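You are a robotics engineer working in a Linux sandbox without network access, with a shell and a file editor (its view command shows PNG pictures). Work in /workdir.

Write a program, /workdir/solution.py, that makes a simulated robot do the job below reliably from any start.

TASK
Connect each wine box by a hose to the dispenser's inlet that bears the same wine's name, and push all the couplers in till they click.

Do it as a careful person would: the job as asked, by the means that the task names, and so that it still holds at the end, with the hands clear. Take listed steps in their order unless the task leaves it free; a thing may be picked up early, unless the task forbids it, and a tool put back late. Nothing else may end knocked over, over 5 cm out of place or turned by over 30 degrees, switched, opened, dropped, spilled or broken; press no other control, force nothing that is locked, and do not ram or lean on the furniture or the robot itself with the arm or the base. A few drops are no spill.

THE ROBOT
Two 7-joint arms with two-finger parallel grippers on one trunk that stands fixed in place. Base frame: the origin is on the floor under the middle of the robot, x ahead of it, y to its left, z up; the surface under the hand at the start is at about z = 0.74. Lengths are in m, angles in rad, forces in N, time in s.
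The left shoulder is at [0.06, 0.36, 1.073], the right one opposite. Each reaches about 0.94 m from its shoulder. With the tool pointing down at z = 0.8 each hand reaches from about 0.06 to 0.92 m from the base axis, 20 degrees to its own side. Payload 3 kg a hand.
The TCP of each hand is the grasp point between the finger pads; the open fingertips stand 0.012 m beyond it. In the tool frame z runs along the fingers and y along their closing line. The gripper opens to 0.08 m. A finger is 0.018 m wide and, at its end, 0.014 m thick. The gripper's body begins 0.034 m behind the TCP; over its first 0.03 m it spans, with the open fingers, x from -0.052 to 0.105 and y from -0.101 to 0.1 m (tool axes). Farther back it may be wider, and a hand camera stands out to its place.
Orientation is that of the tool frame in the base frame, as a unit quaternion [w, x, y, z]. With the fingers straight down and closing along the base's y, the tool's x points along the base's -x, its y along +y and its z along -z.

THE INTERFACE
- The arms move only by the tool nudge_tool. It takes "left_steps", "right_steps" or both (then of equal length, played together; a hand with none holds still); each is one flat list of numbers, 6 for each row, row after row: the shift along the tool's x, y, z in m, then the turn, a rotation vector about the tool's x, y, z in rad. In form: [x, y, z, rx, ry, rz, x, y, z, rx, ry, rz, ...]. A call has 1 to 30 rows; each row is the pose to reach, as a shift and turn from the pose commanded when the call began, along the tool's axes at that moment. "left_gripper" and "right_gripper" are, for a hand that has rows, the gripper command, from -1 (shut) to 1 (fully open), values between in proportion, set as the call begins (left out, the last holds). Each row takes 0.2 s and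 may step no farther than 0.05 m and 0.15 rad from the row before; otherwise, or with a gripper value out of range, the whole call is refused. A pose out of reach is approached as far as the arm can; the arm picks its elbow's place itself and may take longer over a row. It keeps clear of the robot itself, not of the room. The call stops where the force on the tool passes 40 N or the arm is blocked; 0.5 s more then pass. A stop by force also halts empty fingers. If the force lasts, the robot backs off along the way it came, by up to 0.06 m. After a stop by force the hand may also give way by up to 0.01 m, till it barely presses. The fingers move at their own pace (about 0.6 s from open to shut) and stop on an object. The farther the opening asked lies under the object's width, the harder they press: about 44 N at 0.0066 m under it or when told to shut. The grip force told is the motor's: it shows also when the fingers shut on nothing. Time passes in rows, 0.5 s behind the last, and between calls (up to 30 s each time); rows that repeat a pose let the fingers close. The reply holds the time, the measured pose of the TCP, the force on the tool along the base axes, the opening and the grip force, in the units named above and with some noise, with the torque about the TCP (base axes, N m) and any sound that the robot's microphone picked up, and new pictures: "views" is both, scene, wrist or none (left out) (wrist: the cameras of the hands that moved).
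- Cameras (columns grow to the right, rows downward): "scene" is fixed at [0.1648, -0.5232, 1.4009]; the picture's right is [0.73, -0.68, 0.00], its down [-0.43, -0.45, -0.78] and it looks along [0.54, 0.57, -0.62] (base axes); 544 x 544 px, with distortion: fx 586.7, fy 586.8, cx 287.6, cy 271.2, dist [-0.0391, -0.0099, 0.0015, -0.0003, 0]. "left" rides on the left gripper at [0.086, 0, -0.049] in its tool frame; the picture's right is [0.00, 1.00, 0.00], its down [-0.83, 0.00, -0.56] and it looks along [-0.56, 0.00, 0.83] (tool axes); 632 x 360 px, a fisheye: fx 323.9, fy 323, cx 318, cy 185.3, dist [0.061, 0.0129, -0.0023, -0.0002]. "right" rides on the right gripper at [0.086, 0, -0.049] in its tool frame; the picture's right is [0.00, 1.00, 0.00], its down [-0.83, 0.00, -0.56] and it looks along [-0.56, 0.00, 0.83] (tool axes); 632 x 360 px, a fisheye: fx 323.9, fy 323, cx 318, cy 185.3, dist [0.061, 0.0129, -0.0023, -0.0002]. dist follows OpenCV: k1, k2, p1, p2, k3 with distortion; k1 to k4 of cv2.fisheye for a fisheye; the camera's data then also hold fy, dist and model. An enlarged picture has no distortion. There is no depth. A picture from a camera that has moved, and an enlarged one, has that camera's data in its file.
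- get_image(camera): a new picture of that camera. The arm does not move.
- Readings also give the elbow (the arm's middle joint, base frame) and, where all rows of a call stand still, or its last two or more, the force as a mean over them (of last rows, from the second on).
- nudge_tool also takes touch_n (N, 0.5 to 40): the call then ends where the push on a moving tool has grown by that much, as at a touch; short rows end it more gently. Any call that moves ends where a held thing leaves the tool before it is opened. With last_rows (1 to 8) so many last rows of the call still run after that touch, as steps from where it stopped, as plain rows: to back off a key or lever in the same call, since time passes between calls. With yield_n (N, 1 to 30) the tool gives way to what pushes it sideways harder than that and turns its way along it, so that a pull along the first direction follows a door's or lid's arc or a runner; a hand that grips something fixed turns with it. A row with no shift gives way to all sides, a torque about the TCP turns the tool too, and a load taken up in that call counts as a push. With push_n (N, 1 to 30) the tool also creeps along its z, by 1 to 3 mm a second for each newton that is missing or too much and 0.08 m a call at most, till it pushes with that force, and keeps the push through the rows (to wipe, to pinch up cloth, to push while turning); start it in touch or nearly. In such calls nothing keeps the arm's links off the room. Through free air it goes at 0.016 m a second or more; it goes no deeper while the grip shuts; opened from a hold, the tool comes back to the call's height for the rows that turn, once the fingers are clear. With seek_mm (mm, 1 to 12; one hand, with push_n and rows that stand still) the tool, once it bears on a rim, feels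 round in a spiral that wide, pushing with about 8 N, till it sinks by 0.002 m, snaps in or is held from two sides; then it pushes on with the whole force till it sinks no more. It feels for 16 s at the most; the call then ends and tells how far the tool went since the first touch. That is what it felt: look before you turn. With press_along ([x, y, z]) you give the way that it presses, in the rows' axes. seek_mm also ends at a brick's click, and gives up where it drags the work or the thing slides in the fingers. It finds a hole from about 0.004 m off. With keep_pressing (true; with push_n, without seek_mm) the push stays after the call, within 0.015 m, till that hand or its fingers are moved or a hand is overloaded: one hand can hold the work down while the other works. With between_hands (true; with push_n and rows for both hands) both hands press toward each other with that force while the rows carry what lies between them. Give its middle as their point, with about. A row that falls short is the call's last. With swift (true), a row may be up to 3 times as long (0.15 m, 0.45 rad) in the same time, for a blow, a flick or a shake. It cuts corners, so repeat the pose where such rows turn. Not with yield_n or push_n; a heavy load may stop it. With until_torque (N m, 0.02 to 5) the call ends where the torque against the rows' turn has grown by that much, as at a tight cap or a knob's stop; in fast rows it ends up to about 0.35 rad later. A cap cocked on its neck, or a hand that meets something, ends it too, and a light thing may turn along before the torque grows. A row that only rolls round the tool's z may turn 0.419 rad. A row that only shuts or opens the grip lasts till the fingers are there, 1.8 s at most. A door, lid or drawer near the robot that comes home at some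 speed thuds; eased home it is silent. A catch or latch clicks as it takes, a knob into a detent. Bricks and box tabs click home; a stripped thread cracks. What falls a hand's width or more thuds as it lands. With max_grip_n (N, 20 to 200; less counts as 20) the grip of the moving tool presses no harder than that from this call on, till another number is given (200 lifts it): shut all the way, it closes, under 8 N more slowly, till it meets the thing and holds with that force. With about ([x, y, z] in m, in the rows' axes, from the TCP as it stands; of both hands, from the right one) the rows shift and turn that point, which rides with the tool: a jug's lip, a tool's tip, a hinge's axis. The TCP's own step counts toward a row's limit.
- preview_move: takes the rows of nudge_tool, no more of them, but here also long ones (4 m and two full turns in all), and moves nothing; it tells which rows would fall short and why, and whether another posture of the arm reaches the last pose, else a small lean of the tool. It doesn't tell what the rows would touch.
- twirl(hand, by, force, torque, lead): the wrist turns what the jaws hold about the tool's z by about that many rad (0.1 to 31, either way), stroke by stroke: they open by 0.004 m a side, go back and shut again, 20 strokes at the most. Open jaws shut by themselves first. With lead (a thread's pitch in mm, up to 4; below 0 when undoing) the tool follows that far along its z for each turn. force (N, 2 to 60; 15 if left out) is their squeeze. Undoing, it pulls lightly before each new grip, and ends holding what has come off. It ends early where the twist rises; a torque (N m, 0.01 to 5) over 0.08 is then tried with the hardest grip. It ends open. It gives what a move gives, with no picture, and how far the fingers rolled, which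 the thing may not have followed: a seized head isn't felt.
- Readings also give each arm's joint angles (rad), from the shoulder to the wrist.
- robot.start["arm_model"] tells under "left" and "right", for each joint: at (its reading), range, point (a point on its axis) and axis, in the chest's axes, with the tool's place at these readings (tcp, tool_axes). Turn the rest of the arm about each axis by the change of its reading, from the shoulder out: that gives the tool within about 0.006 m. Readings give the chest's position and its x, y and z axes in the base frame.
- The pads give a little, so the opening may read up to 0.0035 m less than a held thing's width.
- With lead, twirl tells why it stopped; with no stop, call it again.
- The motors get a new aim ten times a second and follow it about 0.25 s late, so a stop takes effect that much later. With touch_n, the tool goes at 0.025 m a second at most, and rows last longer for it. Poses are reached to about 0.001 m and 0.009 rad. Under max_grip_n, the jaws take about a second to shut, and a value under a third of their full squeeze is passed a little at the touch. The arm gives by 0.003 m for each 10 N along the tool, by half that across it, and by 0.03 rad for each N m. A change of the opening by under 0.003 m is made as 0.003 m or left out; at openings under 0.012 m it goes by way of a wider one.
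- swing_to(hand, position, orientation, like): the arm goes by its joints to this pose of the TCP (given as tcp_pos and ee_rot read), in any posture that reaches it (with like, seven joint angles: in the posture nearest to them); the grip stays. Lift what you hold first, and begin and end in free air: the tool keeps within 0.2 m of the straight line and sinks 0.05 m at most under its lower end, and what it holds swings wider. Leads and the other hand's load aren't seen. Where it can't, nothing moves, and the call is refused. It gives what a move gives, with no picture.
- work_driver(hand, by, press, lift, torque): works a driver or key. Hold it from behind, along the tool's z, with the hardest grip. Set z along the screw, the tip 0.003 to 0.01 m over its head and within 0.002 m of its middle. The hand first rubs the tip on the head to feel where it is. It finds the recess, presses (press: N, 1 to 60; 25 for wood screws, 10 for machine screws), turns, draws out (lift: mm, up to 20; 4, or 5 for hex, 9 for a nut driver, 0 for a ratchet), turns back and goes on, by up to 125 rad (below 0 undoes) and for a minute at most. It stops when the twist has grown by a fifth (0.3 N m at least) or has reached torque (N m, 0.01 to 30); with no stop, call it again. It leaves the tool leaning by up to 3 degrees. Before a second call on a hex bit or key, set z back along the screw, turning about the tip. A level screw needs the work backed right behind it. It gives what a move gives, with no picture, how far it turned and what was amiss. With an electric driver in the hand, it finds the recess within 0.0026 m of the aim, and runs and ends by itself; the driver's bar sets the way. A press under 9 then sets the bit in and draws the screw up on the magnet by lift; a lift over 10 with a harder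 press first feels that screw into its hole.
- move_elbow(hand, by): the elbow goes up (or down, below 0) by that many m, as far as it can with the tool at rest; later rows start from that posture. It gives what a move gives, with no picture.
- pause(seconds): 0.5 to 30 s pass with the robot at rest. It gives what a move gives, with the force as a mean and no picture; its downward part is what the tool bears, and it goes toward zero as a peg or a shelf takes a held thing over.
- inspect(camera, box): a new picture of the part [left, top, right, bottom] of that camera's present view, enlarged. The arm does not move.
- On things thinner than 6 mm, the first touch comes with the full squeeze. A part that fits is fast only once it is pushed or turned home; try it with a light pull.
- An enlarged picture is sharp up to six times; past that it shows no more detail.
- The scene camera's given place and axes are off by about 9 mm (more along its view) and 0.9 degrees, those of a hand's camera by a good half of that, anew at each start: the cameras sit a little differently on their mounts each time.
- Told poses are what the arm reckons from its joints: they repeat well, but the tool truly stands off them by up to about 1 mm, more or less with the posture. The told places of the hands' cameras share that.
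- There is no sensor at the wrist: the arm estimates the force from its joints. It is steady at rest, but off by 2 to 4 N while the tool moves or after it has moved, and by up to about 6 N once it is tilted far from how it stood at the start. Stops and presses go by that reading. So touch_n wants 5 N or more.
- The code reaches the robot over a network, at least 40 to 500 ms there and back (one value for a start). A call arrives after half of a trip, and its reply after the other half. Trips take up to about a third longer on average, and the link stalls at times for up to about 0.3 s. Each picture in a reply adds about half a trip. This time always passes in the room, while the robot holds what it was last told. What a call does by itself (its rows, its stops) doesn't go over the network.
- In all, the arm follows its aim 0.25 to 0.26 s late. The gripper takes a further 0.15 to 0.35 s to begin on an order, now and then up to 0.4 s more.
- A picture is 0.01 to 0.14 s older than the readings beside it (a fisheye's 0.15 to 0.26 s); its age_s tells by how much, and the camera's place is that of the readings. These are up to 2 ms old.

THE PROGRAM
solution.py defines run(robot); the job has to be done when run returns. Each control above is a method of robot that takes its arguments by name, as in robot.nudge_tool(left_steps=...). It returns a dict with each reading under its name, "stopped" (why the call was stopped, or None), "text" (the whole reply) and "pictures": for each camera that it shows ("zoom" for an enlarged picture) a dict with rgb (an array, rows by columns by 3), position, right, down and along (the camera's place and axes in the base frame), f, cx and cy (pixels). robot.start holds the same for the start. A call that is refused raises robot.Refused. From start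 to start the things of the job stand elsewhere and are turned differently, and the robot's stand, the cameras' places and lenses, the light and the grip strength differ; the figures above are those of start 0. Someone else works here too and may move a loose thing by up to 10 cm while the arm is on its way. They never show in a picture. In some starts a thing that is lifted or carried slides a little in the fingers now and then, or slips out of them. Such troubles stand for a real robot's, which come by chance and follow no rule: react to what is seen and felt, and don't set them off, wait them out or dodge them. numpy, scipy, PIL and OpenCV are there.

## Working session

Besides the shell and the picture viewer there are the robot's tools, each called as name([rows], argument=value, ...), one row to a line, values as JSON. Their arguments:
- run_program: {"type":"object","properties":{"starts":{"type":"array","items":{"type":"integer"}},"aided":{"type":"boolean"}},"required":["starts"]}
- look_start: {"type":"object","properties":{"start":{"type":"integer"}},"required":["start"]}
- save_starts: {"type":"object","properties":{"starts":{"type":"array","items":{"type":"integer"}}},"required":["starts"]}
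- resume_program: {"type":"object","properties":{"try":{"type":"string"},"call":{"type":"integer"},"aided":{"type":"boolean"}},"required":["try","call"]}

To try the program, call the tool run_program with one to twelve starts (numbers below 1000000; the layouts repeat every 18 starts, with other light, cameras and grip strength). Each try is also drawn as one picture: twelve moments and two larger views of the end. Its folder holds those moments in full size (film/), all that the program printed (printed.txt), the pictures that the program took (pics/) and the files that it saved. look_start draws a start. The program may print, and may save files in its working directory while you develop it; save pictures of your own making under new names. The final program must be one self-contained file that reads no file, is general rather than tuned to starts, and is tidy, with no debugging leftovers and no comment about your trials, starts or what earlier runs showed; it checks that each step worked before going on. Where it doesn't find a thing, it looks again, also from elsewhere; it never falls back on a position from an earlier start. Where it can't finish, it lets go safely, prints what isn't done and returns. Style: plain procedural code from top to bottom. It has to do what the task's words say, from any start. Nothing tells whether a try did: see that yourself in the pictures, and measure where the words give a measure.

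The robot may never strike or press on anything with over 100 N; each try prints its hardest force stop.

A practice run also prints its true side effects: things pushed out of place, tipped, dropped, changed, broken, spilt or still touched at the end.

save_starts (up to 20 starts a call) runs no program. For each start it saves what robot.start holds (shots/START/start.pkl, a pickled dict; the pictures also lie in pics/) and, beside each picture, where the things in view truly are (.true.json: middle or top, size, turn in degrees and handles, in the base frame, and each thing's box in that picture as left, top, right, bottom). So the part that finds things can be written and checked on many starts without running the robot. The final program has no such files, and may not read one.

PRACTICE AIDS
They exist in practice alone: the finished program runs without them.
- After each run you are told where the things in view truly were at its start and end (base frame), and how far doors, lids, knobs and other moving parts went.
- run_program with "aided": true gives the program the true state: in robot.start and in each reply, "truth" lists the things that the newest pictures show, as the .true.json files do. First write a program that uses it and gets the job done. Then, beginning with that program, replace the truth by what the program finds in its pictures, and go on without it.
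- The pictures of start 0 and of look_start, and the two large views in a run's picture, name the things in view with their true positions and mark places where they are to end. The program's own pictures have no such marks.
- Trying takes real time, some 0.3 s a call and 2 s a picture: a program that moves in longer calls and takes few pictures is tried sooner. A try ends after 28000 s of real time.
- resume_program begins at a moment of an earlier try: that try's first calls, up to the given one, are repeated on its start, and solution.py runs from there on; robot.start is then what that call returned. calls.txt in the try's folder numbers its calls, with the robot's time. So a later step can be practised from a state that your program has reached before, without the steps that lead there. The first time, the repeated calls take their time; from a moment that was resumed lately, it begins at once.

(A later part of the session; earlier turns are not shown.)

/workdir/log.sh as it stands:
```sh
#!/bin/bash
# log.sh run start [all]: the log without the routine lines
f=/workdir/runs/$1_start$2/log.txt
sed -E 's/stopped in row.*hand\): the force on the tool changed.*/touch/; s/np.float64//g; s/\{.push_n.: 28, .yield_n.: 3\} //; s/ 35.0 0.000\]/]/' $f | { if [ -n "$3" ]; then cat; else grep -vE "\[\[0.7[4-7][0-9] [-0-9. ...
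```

```bash
cd /workdir && cat src/a_head.py src/e_motion.py src/f_room.py
```

```text
"""Connect each wine box to the dispenser's inlet of the same wine.

The hand cameras are calibrated on the sockets, and boxes and inlets are paired by their names.
The boxes are eased back against the rail, which then takes the push.  For each hose, one hand
takes a coupler and draws it along until the other end shows itself by following; the other hand
takes that end, and each coupler is lined up by sight and pushed in till it clicks.

Lengths are in m and angles in degrees.  A hand's stance is [x, y, z, yaw, lean, roll].
"""
import itertools

import cv2
import numpy as np
from scipy import ndimage
from scipy.optimize import least_squares, linear_sum_assignment, minimize
from scipy.spatial.transform import Rotation

SIDE = {"left": 1, "right": -1}
OTHER = {"left": "right", "right": "left"}
UP = np.array([0.0, 0.0, 1.0])
SHOULDER = np.array([0.06, 0.36, 1.073])
ELBOW_OUT = [-1.3, 0.9, 1.5, 2.43, -1.85, 0.9, -1.7]  # joint angles that keep the wrist well bent

# Sizes of the things.
TABLE = 0.74
SOCKET_Z = TABLE + 0.05
RING_RADIUS = 0.01105
BOX_DEPTH, BOX_WIDTH, BOX_HEIGHT = 0.17, 0.10, 0.135
DISPENSER_HEIGHT = 0.095
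BODY_RADIUS, BODY_LENGTH = 0.009, 0.03
PIN_RADIUS, PIN_LENGTH = 0.0034, 0.013
HOSE_SPAN = 0.575  # between the middles of the two couplers of a straight hose
WINES = 4

# A coupler is held with the fingers leaning forward, the TCP behind and above its body's middle.
LEAN, GRIP_BACK, GRIP_RISE = 35, 0.0045, 0.0075
NOMINAL_GRIP = np.array([0.0223, 0, 0.0248]), np.array([0.819, 0, 0.574])  # the pin's tip and way in the tool's axes

# Heights of the TCP: over the boxes, and with a hose in tow.
HIGH, LOW = TABLE + 0.165, TABLE + 0.085


# ---------------------------------------------------------------- moving and looking

def hand_axes(yaw, lean, roll):
    """Tool axes with the camera side toward yaw, the fingers leaning that way, rolled about that heading."""
    angles = np.stack(np.broadcast_arrays(yaw, roll, np.negative(lean)), -1)
    return Rotation.from_euler("ZXY", angles, degrees=True).as_matrix() @ np.diag([1.0, -1.0, -1.0])


def stance_of(hand, place, axes):
    yaw, roll, lean = Rotation.from_matrix(axes @ np.diag([1.0, -1.0, -1.0])).as_euler("ZXY", degrees=True)
    return np.array([*place, wrap(yaw - 90 * SIDE[hand]) + 90 * SIDE[hand], -lean, roll])


def tool(world, hand):
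    w, x, y, z = world["now"][hand + "_ee_rot"]
    return np.array(world["now"][hand + "_tcp_pos"], float), Rotation.from_quat([x, y, z, w]).as_matrix()


def stance(world, hand):
    return stance_of(hand, *tool(world, hand))


def nudge(world, rows, **options):
    """Play rows ({hand: rows}) and keep the readings and what was heard."""
    steps = {hand + "_steps": [float(v) for v in np.ravel(own)] for hand, own in rows.items()}
    holding = [hand for hand in SIDE if holds(world, hand)]
    reply = world["robot"].nudge_tool(**steps, **options)
    world["now"] = {**world["now"], **reply}
    world["held_at"].update({hand: tool(world, hand)[0] for hand in holding})
    world["heard"] += " ".join(line for line in reply["text"].splitlines() if line.startswith("heard"))
    trace(world, rows, options, reply)  #D
    return reply


def move(world, goals, step=0.04, turn=7, still=0, **options):
    """Go straight to these stances ({hand: stance}); tell whether nothing stopped the way."""
    starts = {hand: stance(world, hand) for hand in goals}
    ways = {hand: np.asarray(goals[hand]) - starts[hand] for hand in goals}
    count = int(max(max(np.linalg.norm(way[:3]) / step, np.abs(way[3:]).sum() / turn) for way in ways.values())) + 1
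    shares = np.r_[np.arange(1, count + 1) / count, np.ones(still)]
    for part in np.array_split(shares, (len(shares) - 1) // 30 + 1):
        rows = {}
        for hand in goals:
            place, axes = tool(world, hand)
            path = starts[hand] + np.outer(part, ways[hand])
            turns = Rotation.from_matrix(axes.T @ hand_axes(*path[:, 3:].T)).as_rotvec()
            rows[hand] = np.hstack([(path[:, :3] - place) @ axes, turns])
        if nudge(world, rows, **options)["stopped"]:
            return False
        if any(np.linalg.norm(tool(world, hand)[0] - (starts[hand] + part[-1] * ways[hand])[:3]) > 0.012 for hand in goals):
            return False
    return True


def shift(world, hand, by, **options):
    return move(world, {hand: stance(world, hand) + [*by, 0, 0, 0]}, **options)


def rise(world, hand, height):
    """Go straight up to this height, unless the hand is there already."""
    place, _ = tool(world, hand)
    return place[2] > height - 0.003 or shift(world, hand, (height - place[2]) * UP)


def at_level(goal, height):
    return np.r_[goal[:2], height, goal[3:]]


def bend_wrist(world, hand):
    """Lower the elbow outward before the wrist gets so straight that it would flip over."""
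    joints = world["now"][hand + "_joint angles"]
    if 0 < joints[5] < 0.4 and joints[4] < -1:
        world["now"] = {**world["now"], **world["robot"].move_elbow(hand=hand, by=-0.04)}
        say("elbow", hand, np.array(joints), np.array(world["now"][hand + "_joint angles"]))  #D


def reset_posture(world, hand):
    """Swing an empty arm that stands high in free air to its best posture, with the hand ending where it is."""
    now = world["now"]
    if now[hand + "_joint angles"][5] < 0.55 and now[hand + "_tcp_pos"][2] > HIGH + 0.06:
        reply = world["robot"].swing_to(hand=hand, position=list(now[hand + "_tcp_pos"]), orientation=list(now[hand + "_ee_rot"]), like=ELBOW_OUT)
        world["now"] = {**now, **reply}
        say("swing", hand, np.array(now[hand + "_joint angles"]), np.array(world["now"][hand + "_joint angles"]))  #D


def hover(world, goals, **options):
    """Take empty hands to these stances by a way that leads over the boxes; an idle hand makes room."""
    for hand, goal in list(goals.items()):
        idle = OTHER[hand]
        crowding = 0.47 - SIDE[hand] * (goal[1] - tool(world, idle)[0][1])
        if idle not in goals and not holds(world, idle) and crowding > 0:
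            now = stance(world, idle)
            goals[idle] = np.r_[now[0], now[1] + SIDE[idle] * crowding, max(now[2], HIGH), now[3:]]
    for hand in goals:
        rise(world, hand, HIGH)
        bend_wrist(world, hand)
    return move(world, goals, **options)


def set_fingers(world, hand, gap):
    nudge(world, {hand: np.zeros(6)}, **{hand + "_gripper": gap / 0.04 - 1})


def finger_gap(world, hand):
    return world["now"][hand + "_finger_gap"]


def holds(world, hand):
    return finger_gap(world, hand) > 0.003 and world["now"][hand + "_grasp_force"] > 8


def look(world, hand):
    picture = world["robot"].get_image(camera=hand)["pictures"][hand]
    return make_view(picture, hand, world["mount"][hand])


def look_closer(world, view, point, half):
    """An enlarged picture round this point, from the camera that took the view."""
    height, width = view["rgb"].shape[:2]
    u, v = np.clip(project(view, point), half, [width - half, height - half]).astype(int).tolist()
    reply = world["robot"].inspect(camera=view["hand"], box=[u - half, v - half, u + half, v + half])
    return make_view(reply["pictures"]["zoom"], view["hand"], world["mount"][view["hand"]])


def mirrored(hand, x, y, z, yaw, lean):
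    return np.array([x, SIDE[hand] * y, z, SIDE[hand] * yaw, lean, 0])


# ---------------------------------------------------------------- room for the hand

def hand_hull(stances, gaps=None):
    """Points on the outside of the gripper in these stances; with gaps, on its opened fingers too."""
    bar = np.linspace(-0.101, 0.101, 13)
    body = [(x, y, z) for half, z in ((0.017, -0.034), (0.025, -0.07), (0.025, -0.11)) for x in (-half, half) for y in bar]
    body += [(x, y, z) for x, z in ((-0.052, -0.046), (-0.052, -0.084)) for y in (-0.025, -0.008, 0.008, 0.025)]
    body += [(x, y, z) for x, z in ((0.0965, -0.052), (0.112, -0.071), (0.077, -0.065)) for y in (-0.013, 0.013)]
    points = np.broadcast_to(body, (len(stances), len(body), 3))
    if gaps is not None:
        finger = [(x, y, z) for x, z in ((0.009, 0.012), (0, 0.012), (-0.009, 0.012), (-0.009, 0)) for y in (0, 0.007, 0.014)]
        finger = np.array(finger + [(-0.011, 0.026, -0.02), (0.011, 0.026, -0.02)]) + np.reshape(gaps, (-1, 1, 1)) * [0, 0.5, 0]
        points = np.concatenate([points, finger, finger * [1, -1, 1]], 1)
    return stances[:, None, :3] + points @ hand_axes(*stances[:, 3:].T).transpose(0, 2, 1)


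def standing_blocks(sockets):
    """The boxes, the dispenser and the plugged couplers, as (place, yaw, near end, far end, half width, top)."""
    blocks = [(s["place"], s["yaw"], 0, BOX_DEPTH, BOX_WIDTH / 2, TABLE + (BOX_HEIGHT if s["box"] else DISPENSER_HEIGHT)) for s in sockets]
    return blocks + [(s["place"], s["yaw"], -0.05, 0, BODY_RADIUS, SOCKET_Z + BODY_RADIUS) for s in sockets if s["filled"]]


def lying_blocks(couplers):
    places = [(np.r_[pose[:2], 0], pose[2]) for pose in couplers]
    bodies = [(*place, -BODY_LENGTH / 2, BODY_LENGTH / 2, BODY_RADIUS, TABLE + 2 * BODY_RADIUS) for place in places]
    return bodies + [(*place, -0.025, 0.028, PIN_RADIUS, TABLE + BODY_RADIUS + PIN_RADIUS) for place in places]


def clearance(points, blocks):
    """How far each set of points keeps from the blocks; below nought where it enters one."""
    least = np.full(points.shape[:-2], 1.0)
    for place, yaw, near, far, half, top in blocks:
        ahead, left = (points - place) @ heading(yaw), (points - place) @ heading(yaw + 90)
        outside = np.maximum(np.maximum(near - ahead, ahead - far), np.maximum(np.abs(left) - half, points[..., 2] - top))
        least = np.minimum(least, outside.min(-1))
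    return least


def spare_reach(hand, stances):
    """How much farther the arm could stretch in these stances; below nought where it falls short."""
    along = hand_axes(*np.moveaxis(stances[..., 3:], -1, 0))[..., 2]
    wrist = stances[..., :3] - 0.207 * along - SHOULDER * [1, SIDE[hand], 1]
    axial = (wrist * along).sum(-1)
    spare = 0.71 - np.hypot(axial, np.linalg.norm(wrist - axial[..., None] * along, axis=-1) - 0.088)
    return np.where(np.abs(SIDE[hand] * stances[..., 3] - 50) <= 95, spare, -1)


def on_hose(view, points):
    """Which of these points have a hose or a coupler at them."""
    values, inside = sample(view, points, tints(view))
    return inside & (values[..., 0] > 0.3) & (values[..., 2] > 0.2)


def clutter_round(view, pose):
    """The points round a lying coupler that other hoses cover."""
    ahead, left = (np.ravel(grid) for grid in np.meshgrid(*2 * [np.arange(-0.06, 0.061, 0.002)]))
    own = (np.abs(left) < np.where(np.abs(ahead) < 0.019, 0.0125, 0.007)) & (ahead < 0.031)
    points = on_table(pose, ahead, left)
    return points[on_hose(view, points) & ~own]


def plan_grasp(world, hand, pose, couplers, view):
    """The best stance and opening to take a coupler, with its cost; None where there is no room.

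    The hand lines up with the coupler where it can, else it comes askew and its fingers turn the
    coupler as they shut.  They keep off other hoses, or grip high enough to pass over them.
    """
    choices = itertools.product(range(-65, 66, 5), (25, LEAN, 42), (0.023, 0.027, 0.034, 0.045, 0.06, 0.08), (-0.005, 0, 0.005), (0, 0.005))
    twist, lean, gaps, aside, rise = np.array(list(choices)).T
    yaws = wrap(pose[2] + twist - 90 * SIDE[hand]) + 90 * SIDE[hand]
    places = on_table(pose, np.full_like(aside, -GRIP_BACK), aside * gaps / 0.05) + np.outer(GRIP_RISE + rise, UP)
    stances = np.column_stack([places, yaws, lean, 0 * lean])
    cost = (twist / 30) ** 2 + np.abs(lean - LEAN) / 20 + 10 * gaps + 40 * np.abs(aside) + 400 * rise
    fit = (spare_reach(hand, stances) > 0) & (gaps * np.cos(np.radians(twist)) > 0.02 + 0.015 * np.abs(np.sin(np.radians(twist))))
    stances, twist, gaps, rise, cost = (values[fit] for values in (stances, twist, gaps, rise, cost))
    others = lying_blocks([c for c in couplers if 0.01 < apart(c, pose) < 0.12])
    hull = hand_hull(stances, gaps)
    between = on_table(stances[:, [0, 1, 3]], np.zeros(1), np.zeros(1)) + np.outer(gaps, np.linspace(-0.5, 0.5, 9))[..., None] * heading(stances[:, 3:4] + 90)
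    room = np.min([clearance(hull, standing_blocks(world["sockets"])) - 0.003, clearance(hull, others + lying_blocks([pose])) - 0.001,
                   clearance(between, others) - 0.003], 0)
    cost += 200 * np.maximum(0.003 - room, 0) + 100 * (room < 0)
    clutter = clutter_round(view, pose) - stances[:, None, :3]
    ahead, left = ((clutter * heading(stances[:, 3:4] + turn)).sum(-1) for turn in (0, 90))
    swept = np.abs(left) < gaps[:, None] / 2 + 0.015
    cost += np.where(rise > 0, 3, 12) * np.minimum((swept & (np.abs(ahead - 0.002) < 0.008)).sum(1) / 12, 1)
    cost += np.minimum((swept & (np.abs(ahead + 0.005) < 0.02)).sum(1) / 40, 1)
    for tried in world["tried"]:
        cost += 2 * (apart(tried, pose) < 0.015) * (1 + (np.abs(stances[:, 3] - tried[3]) < 12))
    if not (cost < 100).any():
        return None
    best = cost.argmin()
    return {"stance": stances[best], "twist": twist[best], "gap": gaps[best], "cost": cost[best]}


def free_spot(world, hand, view, near):
    """A pose near this one, on bare table, where a coupler can be taken with the hand in line."""
    middle = np.mean([s["place"][1] for s in world["sockets"] if not s["box"]])
    ys = np.clip(near[1], middle - 0.45, middle + 0.45) + np.arange(-0.08, 0.081, 0.01)
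    poses = np.array(list(itertools.product(np.arange(0.58, 0.71, 0.01), ys, SIDE[hand] * np.arange(0, 91, 15))))
    stances = np.column_stack([on_table(poses, np.zeros(1), np.zeros(1))[:, 0] + GRIP_RISE * UP, poses[:, 2], np.outer(np.ones(len(poses)), [LEAN, 0])])
    room = np.minimum(clearance(hand_hull(stances, np.full(len(poses), 0.04)), standing_blocks(world["sockets"])), spare_reach(hand, stances))
    ahead, left = (np.ravel(grid) for grid in np.meshgrid(np.arange(-0.03, 0.031, 0.004), np.arange(-0.032, 0.033, 0.004)))
    cost = 30 * on_hose(view, on_table(poses, ahead, left)).mean(1) + 100 * np.maximum(0.02 - room, 0)
    cost += 10 * np.hypot(*(poses - near)[:, :2].T) + np.abs(wrap(poses[:, 2] - near[2])) / 60
    if holds(world, OTHER[hand]):
        cost += 200 * np.maximum(np.hypot(*(poses[:, :2] - tool(world, OTHER[hand])[0][:2]).T) - HOSE_SPAN + 0.02, 0)
    return poses[cost.argmin()]


def line_up(hand, socket, grip, short, roll):
    """The stance that sets the held pin on the socket's axis, with its tip this far short of the mouth."""
    tip, way = grip
    righting = Rotation.align_vectors([hand_axes(0, LEAN, 0)[0]], [way])[0].as_matrix()
    axes = hand_axes(socket["yaw"], LEAN, roll) @ righting
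    return stance_of(hand, socket["place"] - short * heading(socket["yaw"]) - axes @ tip, axes)


def plug_room(sockets, hand, socket, grip=NOMINAL_GRIP):
    """The roll about the pin that suits this socket best, and the room that the hand then has."""
    rolls = np.arange(-21, 22, 3)
    stances = np.array([line_up(hand, socket, grip, -PIN_LENGTH, roll) for roll in rolls])
    room = clearance(hand_hull(stances), standing_blocks(sockets))
    best = np.argmax(np.minimum(room, 0.012) + 3 * np.minimum(spare_reach(hand, stances), 0.004) - 0.0001 * np.abs(rolls))
    return rolls[best], room[best]
```

```bash
cd /workdir && cat src/g_boxes.py src/z_main.py
```

```text
# ---------------------------------------------------------------- the table and the boxes

def overview(hand):
    return mirrored(hand, 0.59, 0.22, TABLE + 0.26, 0, 40)


def look_from(world, x, y, height, yaw, lean):
    """One picture from each hand, the left one in this stance and the right one in its mirror image."""
    hover(world, {hand: mirrored(hand, x, y, TABLE + height, yaw, lean) for hand in SIDE}, still=3)
    return [look(world, hand) for hand in SIDE]


def first_look(world):
    """Calibrate the cameras and find all sockets, looking from more places while some are missing."""
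    views = [make_view(world["robot"].start["pictures"][hand], hand, np.zeros(6)) for hand in SIDE]
    for place in ((0.58, 0.16, 0.22, 180, -10), (0.6, 0.28, 0.165, 180, -25), (0.6, 0.3, 0.22, 120, 10)):
        views += look_from(world, *place)
    for x, y in ((0.58, 0.26), (0.58, 0.15), (0.55, 0.36)):
        views += look_over(world) + look_from(world, x, y, 0.2, 0, 55)
        calibrate(world, views)
        world["sockets"] = locate_sockets(views[8:], 2)
        if sorted(socket["box"] for socket in world["sockets"]) == [False] * WINES + [True] * WINES:
            return views[-4:-2]
    return None


def look_over(world):
    hover(world, {hand: overview(hand) for hand in SIDE})
    for hand in SIDE:
        reset_posture(world, hand)
    move(world, {hand: overview(hand) for hand in SIDE}, still=3)
    return [look(world, hand) for hand in SIDE]


def update_sockets(world, views):
    """Follow the boxes that have moved, and note sockets that are open again."""
    open_now = locate_sockets(views, 1)
    for box in (True, False):
        known = [socket for socket in world["sockets"] if socket["box"] == box]
        seen = [socket for socket in open_now if socket["box"] == box]
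        gaps = np.reshape([apart(k["place"], s["place"]) + 0.02 * k["filled"] for k in known for s in seen], (len(known), -1))
        for i, j in zip(*linear_sum_assignment(gaps)):
            if gaps[i, j] < (0.13 if box and not known[i]["filled"] else 0.03):
                known[i].update(place=seen[j]["place"], yaw=seen[j]["yaw"], filled=False)


def lying_couplers(world, views):
    """The couplers that lie on the table, each from the view that sees it most nearly from above."""
    taken = [s["place"] - 0.015 * heading(s["yaw"]) for s in world["sockets"] if s["filled"]]
    taken += [tool(world, hand)[0] - GRIP_RISE * UP for hand in SIDE if holds(world, hand)]
    sights = [(view, pose) for view in views for pose in find_couplers(view)]
    couplers = []
    for view, pose in sorted(sights, key=lambda sight: apart(sight[0]["place"], sight[1])):
        middle = np.r_[pose[:2], TABLE + BODY_RADIUS]
        on_a_face = clearance(middle[None], standing_blocks([{**s, "filled": False} for s in world["sockets"]])) < 0.003
        off_table = any(apart(at_height(view, middle, place[2]), place) < 0.018 for place in taken)
        if not on_a_face and not off_table and all(apart(pose, other) > 0.015 for other in couplers):
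            couplers.append(pose)
    return couplers


def way_to_rail(world, box):
    """How far a box can slide along its length; the rail runs behind the dispenser."""
    rail = np.median([s["place"][0] for s in world["sockets"] if not s["box"]]) + BOX_DEPTH
    ahead, aside, _ = heading(box["yaw"])
    return (rail - box["place"][0] - BOX_WIDTH / 2 * abs(aside)) / ahead - BOX_DEPTH


def turned(box, yaw):
    """The box after it has been turned toward square about its hindmost corner."""
    def corner(angle):
        return BOX_DEPTH * heading(angle) - np.sign(box["yaw"]) * BOX_WIDTH / 2 * heading(angle + 90)

    return {**box, "place": box["place"] + corner(box["yaw"]) - corner(yaw), "yaw": yaw}


def yaw_for_plugging(world, hand, box):
    """The box's yaw, or the nearest one at which its neighbours leave the hand room to plug it."""
    others = [s for s in world["sockets"] if s is not box]
    for yaw in np.linspace(box["yaw"], box["yaw"] / 3, 11):
        trial = turned(box, yaw)
        if plug_room(others + [trial], hand, trial)[1] > (0.005 if yaw == box["yaw"] else 0.011):
            break
    return yaw


def ease_box(world, box):
    """Ease a box back with two fingers as far as there is room, or turn it at the rail; tell whether it was due."""
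    hand = "left" if box["place"][1] > 0 else "right"
    along, yaw = heading(box["yaw"]), np.clip(box["yaw"], -10, 10)
    touch = box["place"] + 0.012 * UP - (0.013 + 0.034 * abs(np.tan(np.radians(box["yaw"] - yaw)))) * along
    depths = np.arange(-0.02, max(way_to_rail(world, box), 0) + 0.001, 0.001)
    path = np.column_stack([touch + np.outer(depths, along), np.outer(np.ones_like(depths), [yaw, LEAN, 0])])
    others = standing_blocks([s for s in world["sockets"] if s is not box])
    depth = max(depths[np.cumprod(clearance(hand_hull(path), others) > 0.005) > 0], default=-1)
    settled = all(way_to_rail(world, s) < 0.006 for s in world["sockets"] if s["box"] and not s["filled"])
    aim = yaw_for_plugging(world, hand, box) if settled and depth > -0.002 else box["yaw"]
    if depth < 0.005 and aim == box["yaw"]:
        return False
    say("ease", hand, box["place"], box["yaw"], "depth", depth, "aim", aim)  #D
    hover(world, {hand: at_level(path[0], HIGH)}, **{hand + "_gripper": 0.0})
    if move(world, {hand: at_level(path[0], TABLE + BOX_HEIGHT)}) and move(world, {hand: path[0]}, step=0.02, touch_n=12):
        move(world, {hand: np.r_[touch + (depth + 0.002) * along, yaw, LEAN, 0]}, step=0.003, touch_n=22)
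        box["place"] = box["place"] + np.clip((tool(world, hand)[0] - touch) @ along, 0, max(depth, 0)) * along
        if aim != box["yaw"]:
            swing_box(world, hand, box, aim)
    shift(world, hand, -0.02 * along)
    return True


def swing_box(world, hand, box, yaw):
    """Press a box against the rail and draw its front sideways till it stands at this yaw."""
    goal, along = turned(box, yaw), heading((box["yaw"] + yaw) / 2)
    aside = goal["place"] - box["place"]
    shares = np.r_[np.zeros(4), np.linspace(0, 1, 20), np.ones(4)]
    _, axes = tool(world, hand)
    rows = np.outer(shares, np.r_[(aside - (aside @ along) * along) @ axes, 0, 0, 0])
    nudge(world, {hand: rows}, push_n=17, press_along=(along @ axes).tolist())
    box.update(goal)


def settle_boxes(world, views):
    """Get the boxes that are still to be plugged against the rail; return pictures of the table as it then is."""
    for _ in range(4):
        update_sockets(world, views)
        boxes = [s for s in world["sockets"] if s["box"] and not s["filled"]]
        pushes = 0
        while pushes < 8 and any(ease_box(world, box) for box in sorted(boxes, key=lambda s: s["place"][0])):
            pushes += 1
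        if not pushes:
            return views
        views = look_over(world)
    update_sockets(world, views)
    return views


def plugging_turn(world, pair):
    """Short loops near the middle come first, so that later hoses have few of them to get past."""
    middle = np.mean([s["place"][1] for s in world["sockets"] if not s["box"]])
    left, right = (socket["place"][1] - middle for socket in pair)
    return left - right + 0.2 * abs(left + right)


def run(robot):
    world = {"robot": robot, "now": robot.start, "heard": "", "mount": {hand: np.zeros(6) for hand in SIDE},
             "sockets": [], "grip": {}, "held_at": {}, "spare": [], "tried": []}
    views = first_look(world)
    if views is None:
        print("Not done: I could not find all boxes and inlets, so no hose is connected.")
        return
    pairs = sorted(pair_by_name(world["sockets"]), key=lambda pair: plugging_turn(world, pair))
    for _ in range(WINES + 4):
        views = settle_boxes(world, views)
        unfinished = [pair for pair in pairs if not all(socket["filled"] for socket in pair)]
        if not unfinished:
            print("Done: every box is connected to its inlet.")
            return
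        say("=== pair", [s["place"][1] for s in unfinished[0]])  #D
        connect(world, max(unfinished, key=lambda pair: any(socket["filled"] for socket in pair)), views)
        for hand in SIDE:
            put_aside(world, hand)
        views = look_over(world)
    print("Not done:", sum(not socket["filled"] for socket in world["sockets"]), "sockets are still open.")
```

```bash
cd /workdir && cat src/h_hoses.py
```

```text
# ---------------------------------------------------------------- handling the hoses

def feel_grip(world, hand):
    """How the coupler sits in the fingers, as its pin's tip and way in the tool's axes; None if it can't be plugged so."""
    if not holds(world, hand) or not 0.014 < finger_gap(world, hand) < 0.0178:
        say("grip gap", finger_gap(world, hand))  #D
        return None
    picture = world["robot"].inspect(camera=hand, box=[228, 180, 408, 360])["pictures"]["zoom"]
    view = make_view(picture, hand, world["mount"][hand])
    tip, way, match = fit_held(view, *tool(world, hand))
    finger_ends = np.array([[0.009, 0, 0.012], [-0.009, 0, 0.012]])
    free_length = ((tip - finger_ends) @ way).min()
    askew = np.degrees(np.arccos(min(way @ NOMINAL_GRIP[1], 1)))
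    say("grip", hand, "tip", 1000 * hand_axes(0, LEAN, 0) @ tip, "way", np.degrees(hand_axes(0, LEAN, 0) @ way)[1:], "match", match, "free", 1000 * free_length, "gap", 1000 * finger_gap(world, hand))  #D
    keep("grip", view, tool(world, hand), tip, way)  #D
    return (tip, way) if match > 0.35 and free_length > PIN_LENGTH + 0.001 and askew < 18 else None


def look_down_on(world, hand, near, yaw, within):
    """Find the coupler at this pose from right above it; give it, those round it and the picture, or None."""
    for _ in range(3):
        above = np.r_[np.r_[near[:2], HIGH] - 0.042 * heading(yaw), yaw, LEAN, 0]
        hover(world, {hand: above}, still=3, **{hand + "_gripper": 1.0})
        view = look(world, hand)
        couplers = lying_couplers(world, [view])
        pose = min(couplers, key=lambda c: apart(c, near) + abs(wrap(c[2] - near[2])) / 3000, default=None)
        say("look down", hand, near, "found", pose)  #D
        if pose is None or apart(pose, near) > within:
            return None
        if apart(pose, near) < 0.03:
            break
        near = pose
    return pose, couplers, view


def grasp(world, hand, plan):
    """Shut the fingers on a coupler and lift it a little; tell whether they hold something."""
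    goal = plan["stance"]
    say("grasp", hand, goal, "gap", plan["gap"], "cost", plan["cost"], "twist", plan["twist"])  #D
    move(world, {hand: at_level(goal, HIGH)}, **{hand + "_gripper": plan["gap"] / 0.04 - 1})
    if move(world, {hand: at_level(goal, goal[2] + 0.02)}, step=0.02, touch_n=10):
        move(world, {hand: goal}, step=0.004, still=1, touch_n=8)
    say("landed", 1000 * (tool(world, hand)[0] - goal[:3]))  #D
    if np.linalg.norm(tool(world, hand)[0] - goal[:3]) > 0.008:
        return False
    set_fingers(world, hand, 0)
    shift(world, hand, 0.03 * UP, step=0.015, still=3)
    return holds(world, hand)


def tow(world, goals, height=LOW):
    """Carry couplers to these stances at this height and clear of the boxes; tell whether nothing held them back."""
    for hand in goals:
        bend_wrist(world, hand)
    legs = [{hand: at_level(stance(world, hand), height) for hand in goals}, {hand: at_level(goal, height) for hand, goal in goals.items()}]
    path = np.vstack([np.linspace(legs[0][hand], legs[1][hand], 20) for hand in goals])
    if clearance(hand_hull(path, np.full(len(path), 0.02)), standing_blocks(world["sockets"])).min() < 0.004:
        legs[1:1] = [{hand: np.r_[min(pose[0], 0.63), pose[1:]] for hand, pose in leg.items()} for leg in legs]
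    legs = [leg for leg, last in zip(legs + [goals], [{hand: stance(world, hand) for hand in goals}] + legs)
            if any(np.abs(leg[hand] - last[hand]).max() > 0.003 for hand in goals)]
    return all(move(world, leg, step=0.025, turn=6, touch_n=12) for leg in legs)


def lay_down(world, hand, pose, lean):
    """Lay the held coupler on the table at this pose, and let go."""
    place = on_table(pose, np.array([-GRIP_BACK]), np.zeros(1))[0] + (GRIP_RISE + 0.001) * UP
    say("lay down", hand, pose)  #D
    tow(world, {hand: np.r_[place[:2], LOW, pose[2], lean, 0]})
    move(world, {hand: at_level(stance(world, hand), place[2])}, step=0.005, touch_n=7)
    set_fingers(world, hand, max(finger_gap(world, hand) + 0.014, 0.03))
    rise(world, hand, HIGH)


def put_aside(world, hand):
    """Lay what the hand holds on bare table near where it is."""
    if holds(world, hand):
        lay_down(world, hand, free_spot(world, hand, look(world, hand), stance(world, hand)[[0, 1, 3]]), LEAN)


def take(world, hand, near, yaw, within):
    """Pick up the coupler at this pose so that it can be plugged, laying it out anew where need be."""
    for _ in range(3):
        found = look_down_on(world, hand, near, yaw, within)
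        plan = found and plan_grasp(world, hand, *found)
        if not plan:
            return False
        near, yaw = found[0], plan["stance"][3]
        if grasp(world, hand, plan):
            world["grip"][hand] = feel_grip(world, hand)
            if world["grip"][hand]:
                return True
            near = free_spot(world, hand, found[2], near)
            crosswise = plan["twist"] * (finger_gap(world, hand) > 0.026)
            lay_down(world, hand, near + [0, 0, crosswise], plan["stance"][4])
            near[:2], yaw = tool(world, hand)[0][:2], near[2]
        world["tried"].append(plan["stance"])
    return False


def outer_limit(world, hand, socket):
    """How far out on a hand's side its end may lie, if it is to reach its socket without going round a plugged hose."""
    plugged = [SIDE[hand] * s["place"][1] for s in world["sockets"] if s["filled"]]
    return min([out - 0.035 for out in plugged if out > SIDE[hand] * socket["place"][1]], default=np.inf)


def draw_out(world, hand, limit):
    """Draw the held hose along till its other end follows, is within the limit and is free to be taken.

    The other hand watches from above.  Give that end's pose and the yaw to take it with, or None.
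    """
    other, before, patience = OTHER[hand], [], 0
    for out in np.arange(max(SIDE[hand] * tool(world, hand)[0][1] + 0.01, HOSE_SPAN - limit - 0.025), HOSE_SPAN + 0.15, 0.025):
        goal = at_level(stance(world, hand), LOW)
        way = out - SIDE[hand] * goal[1]
        goal[:2] += np.clip(0.62 - goal[0], -0.6 * way, 0.6 * way), SIDE[hand] * way
        if goal[0] < 0.65:
            goal[3] += np.clip(SIDE[hand] * 80 - goal[3], -500 * way, 500 * way)
        if not tow(world, {hand: goal}) or not holds(world, hand):
            return None
        if not before or SIDE[other] * tool(world, other)[0][1] > HOSE_SPAN - out + 0.06:
            hover(world, {other: mirrored(other, 0.6, HOSE_SPAN - out - 0.04, HIGH + 0.04, 0, LEAN)}, still=3, **{other + "_gripper": 1.0})
        view = look(world, other)
        couplers = lying_couplers(world, [view])
        gone = [b for b in before if all(apart(b, c) > 0.008 for c in couplers)]
        moved = [c for c in couplers if all(apart(c, b) > 0.008 for b in before) and any(apart(c, g) < 0.04 for g in gone)]
        ends = [c for c in moved if abs(apart(c, goal) - HOSE_SPAN) < 0.025]
        before = couplers
        plan = len(ends) == 1 and plan_grasp(world, other, ends[0], couplers, view)
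        say("drawn to", goal[:2], "moved", moved, "length", [apart(c, goal) for c in moved], plan and plan["cost"], world["now"][hand + "_ft_force"])  #D
        patience += len(ends)
        if plan and plan["cost"] < (2.3 * patience if out < HOSE_SPAN + 0.07 else 100):
            world["spare"] += [c for c in couplers if c is not ends[0]]
            return ends[0], plan["stance"][3]
    return None


def take_first_end(world, sockets, views):
    """Take a coupler that lies free, by choice of the hindmost or the foremost hose and on the box's side."""
    if len(lying_couplers(world, views)) < sum(not s["filled"] for s in world["sockets"]):
        views = views + look_from(world, 0.59, 0.42, 0.26, 0, 40)
    couplers = lying_couplers(world, views)
    offers = []
    for hand, pose in itertools.product(SIDE, couplers):
        view = min(views, key=lambda v: apart(v["place"], pose))
        plan = SIDE[hand] * heading(pose[2])[1] > -0.3 and plan_grasp(world, hand, pose, couplers, view)
        if plan:
            astray = 10 * max(0.1 - SIDE[hand] * pose[1], 0) + (not sockets[hand]["box"]) * (2 if outer_limit(world, hand, sockets[hand]) > 1 else 5)
            offers.append((0.6 * plan["cost"] + astray - 25 * abs(pose[0] - 0.65), hand, pose, plan["stance"]))
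    say("offers", [(round(o[0], 1), o[1][0], (100 * o[2][:2]).round().astype(int).tolist()) for o in sorted(offers, key=lambda o: o[0])])  #D
    if not offers:
        return False
    _, hand, pose, goal = min(offers, key=lambda offer: offer[0])
    taken = take(world, hand, pose, goal[3], 0.12)
    world["tried"].append(goal)
    world["spare"] = couplers
    return taken


def take_other_end(world, sockets):
    """With one end of a hose in a hand, get the other end into the other hand; tell whether both hold."""
    limits = {hand: outer_limit(world, hand, sockets[hand]) for hand in SIDE}
    for _ in range(4):
        lead = next((hand for hand in SIDE if holds(world, hand)), None)
        end = lead and draw_out(world, lead, min(limits[OTHER[lead]], 0.1 if sockets[lead]["box"] else 1))
        if not end:
            return False
        if take(world, OTHER[lead], *end, 0.025) and holds(world, lead):
            if sockets[lead]["box"] or SIDE[lead] * tool(world, lead)[0][1] < limits[lead]:
                return True
            put_aside(world, lead)
    return False


def take_again(world, hand):
    """Pick up the end that this hand held last: the coupler near that place that is not one of the spare hoses'."""
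    place = world["held_at"][hand]
    for offset in ((0, 0), (-0.06, 0.12), (-0.06, -0.12)):
        hover(world, {hand: np.r_[np.clip(place[0] + offset[0], 0.55, 0.66), place[1] + offset[1], HIGH + 0.05, 0, LEAN, 0]},
              still=3, **{hand + "_gripper": 1.0})
        couplers = lying_couplers(world, [look(world, hand)])
        loose = [c for c in couplers if apart(c, place) < 0.25 and not any(apart(c, s) < 0.02 and abs(wrap(c[2] - s[2])) < 30 for s in world["spare"])]
        say("again", hand, place, loose)  #D
        if loose:
            return take(world, hand, min(loose, key=lambda c: apart(c, place)), 0, 0.04)
    return False


def sight_socket(world, hand, socket):
    """Measure a socket from just in front of it, with the camera that also sees the pin; tell whether it was there."""
    view = look(world, hand)
    ring = ring_near(view, socket["place"], socket["yaw"])
    zoom = look_closer(world, view, ring, 70)
    keep("ring", view, zoom, {k: v for k, v in socket.items() if k != "views"}, tool(world, hand))  #D
    place, yaw, sharpness = fit_mouth(zoom, ring, socket["yaw"])
    say("socket", place, yaw, "by", 1000 * (place - socket["place"]), yaw - socket["yaw"], "sharp", sharpness)  #D
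    if sharpness < 0.45 or abs(place[2] - SOCKET_Z) > 0.004:
        return False
    socket.update(place=place, yaw=yaw)
    return True


def push_home(world, hand, socket, roll):
    """Slide the lined-up pin into its socket and push till it clicks; tell whether it did."""
    def short():
        place, axes = tool(world, hand)
        return (socket["place"] - place - axes @ world["grip"][hand][0]) @ heading(socket["yaw"])

    def push(**options):
        along = heading(socket["yaw"]) @ tool(world, hand)[1]
        nudge(world, {hand: np.zeros((12, 6))}, press_along=along.tolist(), **options)
        say("push", options, "short", 1000 * short(), stance(world, hand)[3:], world["now"][hand + "_ft_force"], world["heard"])  #D

    world["heard"] = ""
    if not move(world, {hand: line_up(hand, socket, world["grip"][hand], 0.004, roll)}, step=0.012, still=2):
        return False
    move(world, {hand: line_up(hand, socket, world["grip"][hand], -0.007, roll)}, step=0.001, touch_n=6)
    say("slid", 1000 * short(), world["now"][hand + "_ft_force"])  #D
    if short() > -0.003:
        return False
    for _ in range(3):
        push(push_n=28, yield_n=3)
        if "snap" in world["heard"] or not holds(world, hand):
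            break
    return "snap" in world["heard"]


def plug(world, hand, sockets):
    """Line the held coupler up with its socket by sight, push it home and let go.

    A coupler that sits badly in the fingers is laid down, to be taken anew.  Tell whether the
    socket was where it was expected and the way to it was free.
    """
    socket, other = sockets[hand], OTHER[hand]
    for attempt in range(3):
        roll, room = plug_room(world["sockets"], hand, socket, world["grip"][hand])
        say("plug", hand, socket["place"], "roll", roll, "room", room)  #D
        if room < 0.001:
            break
        goals = {hand: line_up(hand, socket, world["grip"][hand], 0.042, roll)}
        if holds(world, other):
            goals[other] = waiting_stance(other, socket)
        if not (tow(world, goals, HIGH if socket["box"] else LOW) if attempt == 0 else move(world, goals, step=0.005)):
            return not all(holds(world, each) for each in goals)
        world["grip"][hand] = feel_grip(world, hand)
        if not world["grip"][hand]:
            break
        if not sight_socket(world, hand, socket):
            return False
        if push_home(world, hand, socket, roll):
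            socket["filled"] = True
            set_fingers(world, hand, 0.028)
            shift(world, hand, -0.04 * tool(world, hand)[1][:, 2], step=0.015)
            hover(world, {hand: mirrored(hand, 0.58, max(0.36, SIDE[hand] * socket["place"][1]), HIGH + 0.05, 0, LEAN)})
            return True
        shift(world, hand, -0.03 * heading(socket["yaw"]), step=0.004)
        if not holds(world, hand):
            return True
    if sockets[other]["filled"] and holds(world, hand):
        tow(world, {hand: waiting_stance(hand, sockets[other])})
    put_aside(world, hand)
    return True


def waiting_stance(hand, socket):
    """Where a hand keeps the hose nearly straight while its other end is at this socket, so that no loop hangs off the table."""
    return np.array([0.66, socket["place"][1] + SIDE[hand] * 0.45, LOW, SIDE[hand] * 60, LEAN, 0])


def connect(world, pair, views):
    """Join a box and its inlet by one hose, the inlet first, or finish that job where one end is in already."""
    sockets = dict(zip(SIDE, pair))
    going = any(socket["filled"] for socket in pair) or take_first_end(world, sockets, views)
    for _ in range(8):
        todo = sorted([hand for hand in SIDE if not sockets[hand]["filled"]], key=lambda hand: sockets[hand]["box"])
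        if not going or not todo:
            return
        if all(holds(world, hand) for hand in todo):
            going = plug(world, todo[0], sockets)
        else:
            going = take_again(world, todo[0]) if len(todo) == 1 else take_other_end(world, sockets)
```

```bash
cd /workdir && ./log.sh 026 116 | tail -70
```

```text
   62 offers [(-1.6 l [58 24]) (-0.200 l [68 27]) (-0.000 l [64 44]) (0.500 l [74 40]) (1.6 r [67 -15]) (1.8 r [72 -31]) (2.1 r [65 -35
   68 grasp left [0.580 0.233 0.756 97.0] gap 0.027 cost 0.270 twist 0.000
   97 drawn to [0.620 0.475] moved [[0.625 -0.100 -86.0]] length [0.575] 0.270 [2.3 0.700 -0.500]
  101 grasp right [0.623 -0.095 0.756 -86.0] gap 0.027 cost 0.270 twist 0.000
  113 grip right tip [31.4 -1.0 -9.6] way [0.464 -0.374] match 0.464 free 17.2 gap 16.6
  130 grip right tip [31.2 -0.780 -8.7] way [-0.436 2.3] match 0.537 free 16.8 gap 16.6
  178 push short -15.0 [-1.8 34.2 -0.042] [-26.2 -2.6 2.7] heard: snap
  189 === pair [0.085 -0.180]
  189 offers [(-0.400 r [67 -15]) (-0.400 r [73 -31]) (4.0 r [75 -19]) (4.9 l [64 44]) (5.8 l [74 40]) (9.0 l [68 28])]
  194 grasp right [0.671 -0.146 0.756 -77.0] gap 0.027 cost 0.270 twist 0.000
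  206 grip right tip [32.9 -1.2 -9.2] way [-0.640 -0.288] match 0.454 free 18.7 gap 16.6
  228 drawn to [0.620 -0.475] moved [[0.631 0.098 88.0]] length [0.573] 0.270 [-1.4 -0.300 -1.2]
  232 grasp left [0.631 0.094 0.756 86.0] gap 0.027 cost 0.270 twist 0.000
  288 grip right tip [32.2 -1.0 -3.8] way [-0.882 10.1] match 0.545 free 17.9 gap 16.6
  311 === pair [-0.055 -0.310]
  311 offers [(-0.100 r [73 -31]) (5.8 l [74 40]) (8.7 l [68 28])]
  316 grasp right [0.717 -0.303 0.756 -54.0 25.0 0.000] gap 0.080 cost 3.2 twist 35.0
  328 grip gap 0.031
  328 lay down right [0.660 -0.308 -55.0]
  341 grasp right [0.659 -0.307 0.756 -97.0] gap 0.027 cost 0.270 twist 0.000
  353 grip right tip [32.2 -1.3 -9.2] way [-0.190 -0.758] match 0.461 free 18.0 gap 16.6
  369 drawn to [0.620 -0.526] moved [[0.697 0.045 85.0] [0.724 -0.273 -77.0]] length [0.576 0.273] 4.7 [-1.7 0.000 -0.100]
  371 drawn to [0.620 -0.551] moved [[0.690 0.019 89.0] [0.718 -0.298 -78.0]] length [0.574 0.271] 3.7 [-1.8 0.500 0.000]
  374 grasp left [0.686 0.016 0.761 61.0] gap 0.045 cost 5.6 twist -25.0
  385 grip left tip [33.9 3.3 -15.0] way [6.4 1.0] match 0.636 free 19.7 gap 16.6
  394 grip left tip [34.2 3.7 -14.6] way [6.5 1.5] match 0.601 free 19.9 gap 16.6
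  403 grip left tip [34.1 3.2 -14.8] way [5.8 1.1] match 0.618 free 19.8 gap 16.6
  437 grip right tip [32.4 -0.856 -9.2] way [-1.0 -0.447] match 0.478 free 18.2 gap 16.6
  456 === pair [0.409 0.015]
  456 offers [(1.0 l [74 27]) (6.1 r [68 -30])]
  460 grasp left [0.735 0.267 0.756 18.0] gap 0.045 cost 4.0 twist -45.0
  472 grip gap 0.032
  472 lay down left [0.630 0.229 15.0]
  477    ! left [[0.703 0.258 0.821 17.2 35.0 0.496]] touch
  487 grasp left [0.743 0.250 0.756 0.000 42.0 0.000] gap 0.080 cost 1.4 twist -5.0
  497    ! left [[0.743 0.252 0.777 0.083 42.3 0.214]] touch
  500 grasp left [0.745 0.251 0.756 -4.0 42.0 0.000] gap 0.060 cost 5.5 twist -5.0
  508    ! left [[0.747 0.251 0.778 -4.0 42.2 -0.175]] touch
  514 === pair [0.409 0.015]
  514 offers [(0.400 l [71 26]) (6.2 r [67 -31])]
  519 grasp left [0.742 0.257 0.756 -13.0 42.0 0.000] gap 0.060 cost 7.8 twist -15.0
  524    ! left [[0.742 0.256 0.880 -12.9 42.5 0.193]] touch
  526 grasp left [0.745 0.251 0.756 0.000 42.0 0.000] gap 0.060 cost 11.4 twist 0.000
  534    ! left [[0.744 0.251 0.777 0.065 42.3 -0.148]] touch
  537 grasp left [0.744 0.251 0.756 -3.0 42.0 0.000] gap 0.060 cost 17.3 twist -5.0
  546    ! left [[0.745 0.250 0.777 -2.9 42.2 0.028]] touch
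  550 === pair [0.409 0.015]
  550 offers [(2.2 l [71 26]) (6.1 r [67 -31])]
  555 grasp left [0.742 0.256 0.756 -17.0 42.0 0.000] gap 0.060 cost 14.2 twist -20.0
  559    ! left [[0.742 0.256 0.883 -17.0 42.1 0.114]] touch
  562 grasp left [0.745 0.251 0.756 -2.0 42.0 0.000] gap 0.060 cost 23.3 twist -5.0
  570    ! left [[0.745 0.251 0.778 -2.2 41.9 0.096]] touch
  573 grasp left [0.745 0.251 0.756 -3.0 42.0 0.000] gap 0.060 cost 27.4 twist -5.0
  582    ! left [[0.745 0.251 0.778 -2.8 42.2 -0.013]] touch
  587 === pair [0.409 0.015]
  587 offers [(3.9 l [71 26]) (6.2 r [67 -31])]
  593 grasp left [0.742 0.251 0.756 2.0 42.0 0.000] gap 0.060 cost 29.6 twist 0.000
  602    ! left [[0.743 0.251 0.777 2.0 42.5 -0.171]] touch
  604 grasp left [0.745 0.251 0.756 -3.0 42.0 0.000] gap 0.060 cost 35.5 twist -5.0
  613    ! left [[0.747 0.251 0.778 -2.8 42.2 -0.013]] touch
  616 grasp left [0.744 0.251 0.756 -3.0 42.0 0.000] gap 0.060 cost 39.2 twist -5.0
  625    ! left [[0.744 0.251 0.777 -2.8 42.3 -0.010]] touch
  629 === pair [0.409 0.015]
  629 offers [(5.7 l [71 26]) (6.2 r [67 -31])]
  634 grasp left [0.742 0.257 0.756 -15.0 42.0 0.000] gap 0.060 cost 30.0 twist -15.0
  638    ! left [[0.742 0.258 0.881 -14.8 41.9 0.147]] touch
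  640 grasp left [0.745 0.251 0.756 -1.0 42.0 0.000] gap 0.060 cost 43.4 twist -5.0
  648    ! left [[0.745 0.251 0.778 -0.897 41.9 0.221]] touch
  651 grasp left [0.745 0.251 0.756 -4.0 42.0 0.000] gap 0.060 cost 51.4 twist -5.0
  660    ! left [[0.745 0.251 0.777 -3.9 42.4 0.407]] touch
```

```bash
cd /workdir && ls runs/026_start116 runs/026_start116/film; ls runs/026_start116/pics | wc -l; cat dev/debug.py
```

```text
runs/026_start116:
calls.txt
film
film.png
grip001.pkl
grip002.pkl
grip003.pkl
grip005.pkl
grip007.pkl
grip008.pkl
grip009.pkl
grip011.pkl
grip013.pkl
grip014.pkl
grip015.pkl
grip017.pkl
grip019.pkl
log.txt
pics
printed.txt
ring004.pkl
ring006.pkl
ring010.pkl
ring012.pkl
ring016.pkl
ring018.pkl
ring020.pkl
solution.py

runs/026_start116/film:
00_0s.png
01_37s.png
02_68s.png
03_101s.png
04_136s.png
05_185s.png
06_239s.png
07_299s.png
08_369s.png
09_456s.png
10_563s.png
11_664s.png
184


import pickle
np.set_printoptions(precision=3, suppress=True, linewidth=200)
DEBUG = {"calls": 0, "n": 0, "clock": 0, "log": open("log.txt", "w")}
def fmt(a):
    if isinstance(a, (float, np.floating)): return "%.3f" % a if abs(a) < 1 else "%.1f" % a
    if isinstance(a, np.ndarray) and a.ndim == 1: return "[" + " ".join(fmt(float(v)) for v in a) + "]"
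    if isinstance(a, list): return "[" + " ".join(fmt(v) for v in a) + "]"
    if isinstance(a, tuple): return "(" + " ".join(fmt(v) for v in a) + ")"
    return str(a)
def say(*a):
    print("%5.0f" % DEBUG["clock"], *[fmt(v) for v in a], file=DEBUG["log"], flush=True)
def keep(name, *things):
    DEBUG["n"] += 1
    things = [dict(t, rgb=t["rgb"].astype(np.uint8)) if isinstance(t, dict) and "rgb" in t else t for t in things]
    pickle.dump(things, open("%s%03d.pkl" % (name, DEBUG["n"]), "wb"))
def trace(world, rows, options, reply):
    DEBUG["clock"] = reply["clock"]
    heard = [l for l in reply["text"].splitlines() if l.startswith("heard")]
    short = [l[38:] for l in reply["text"].splitlines() if "short" in l]
    if reply["stopped"] or heard or short:
        say("   !", *rows, [stance(world, h) for h in rows], (reply["stopped"] or "")[:70], heard, [l[:110] for l in short])
```

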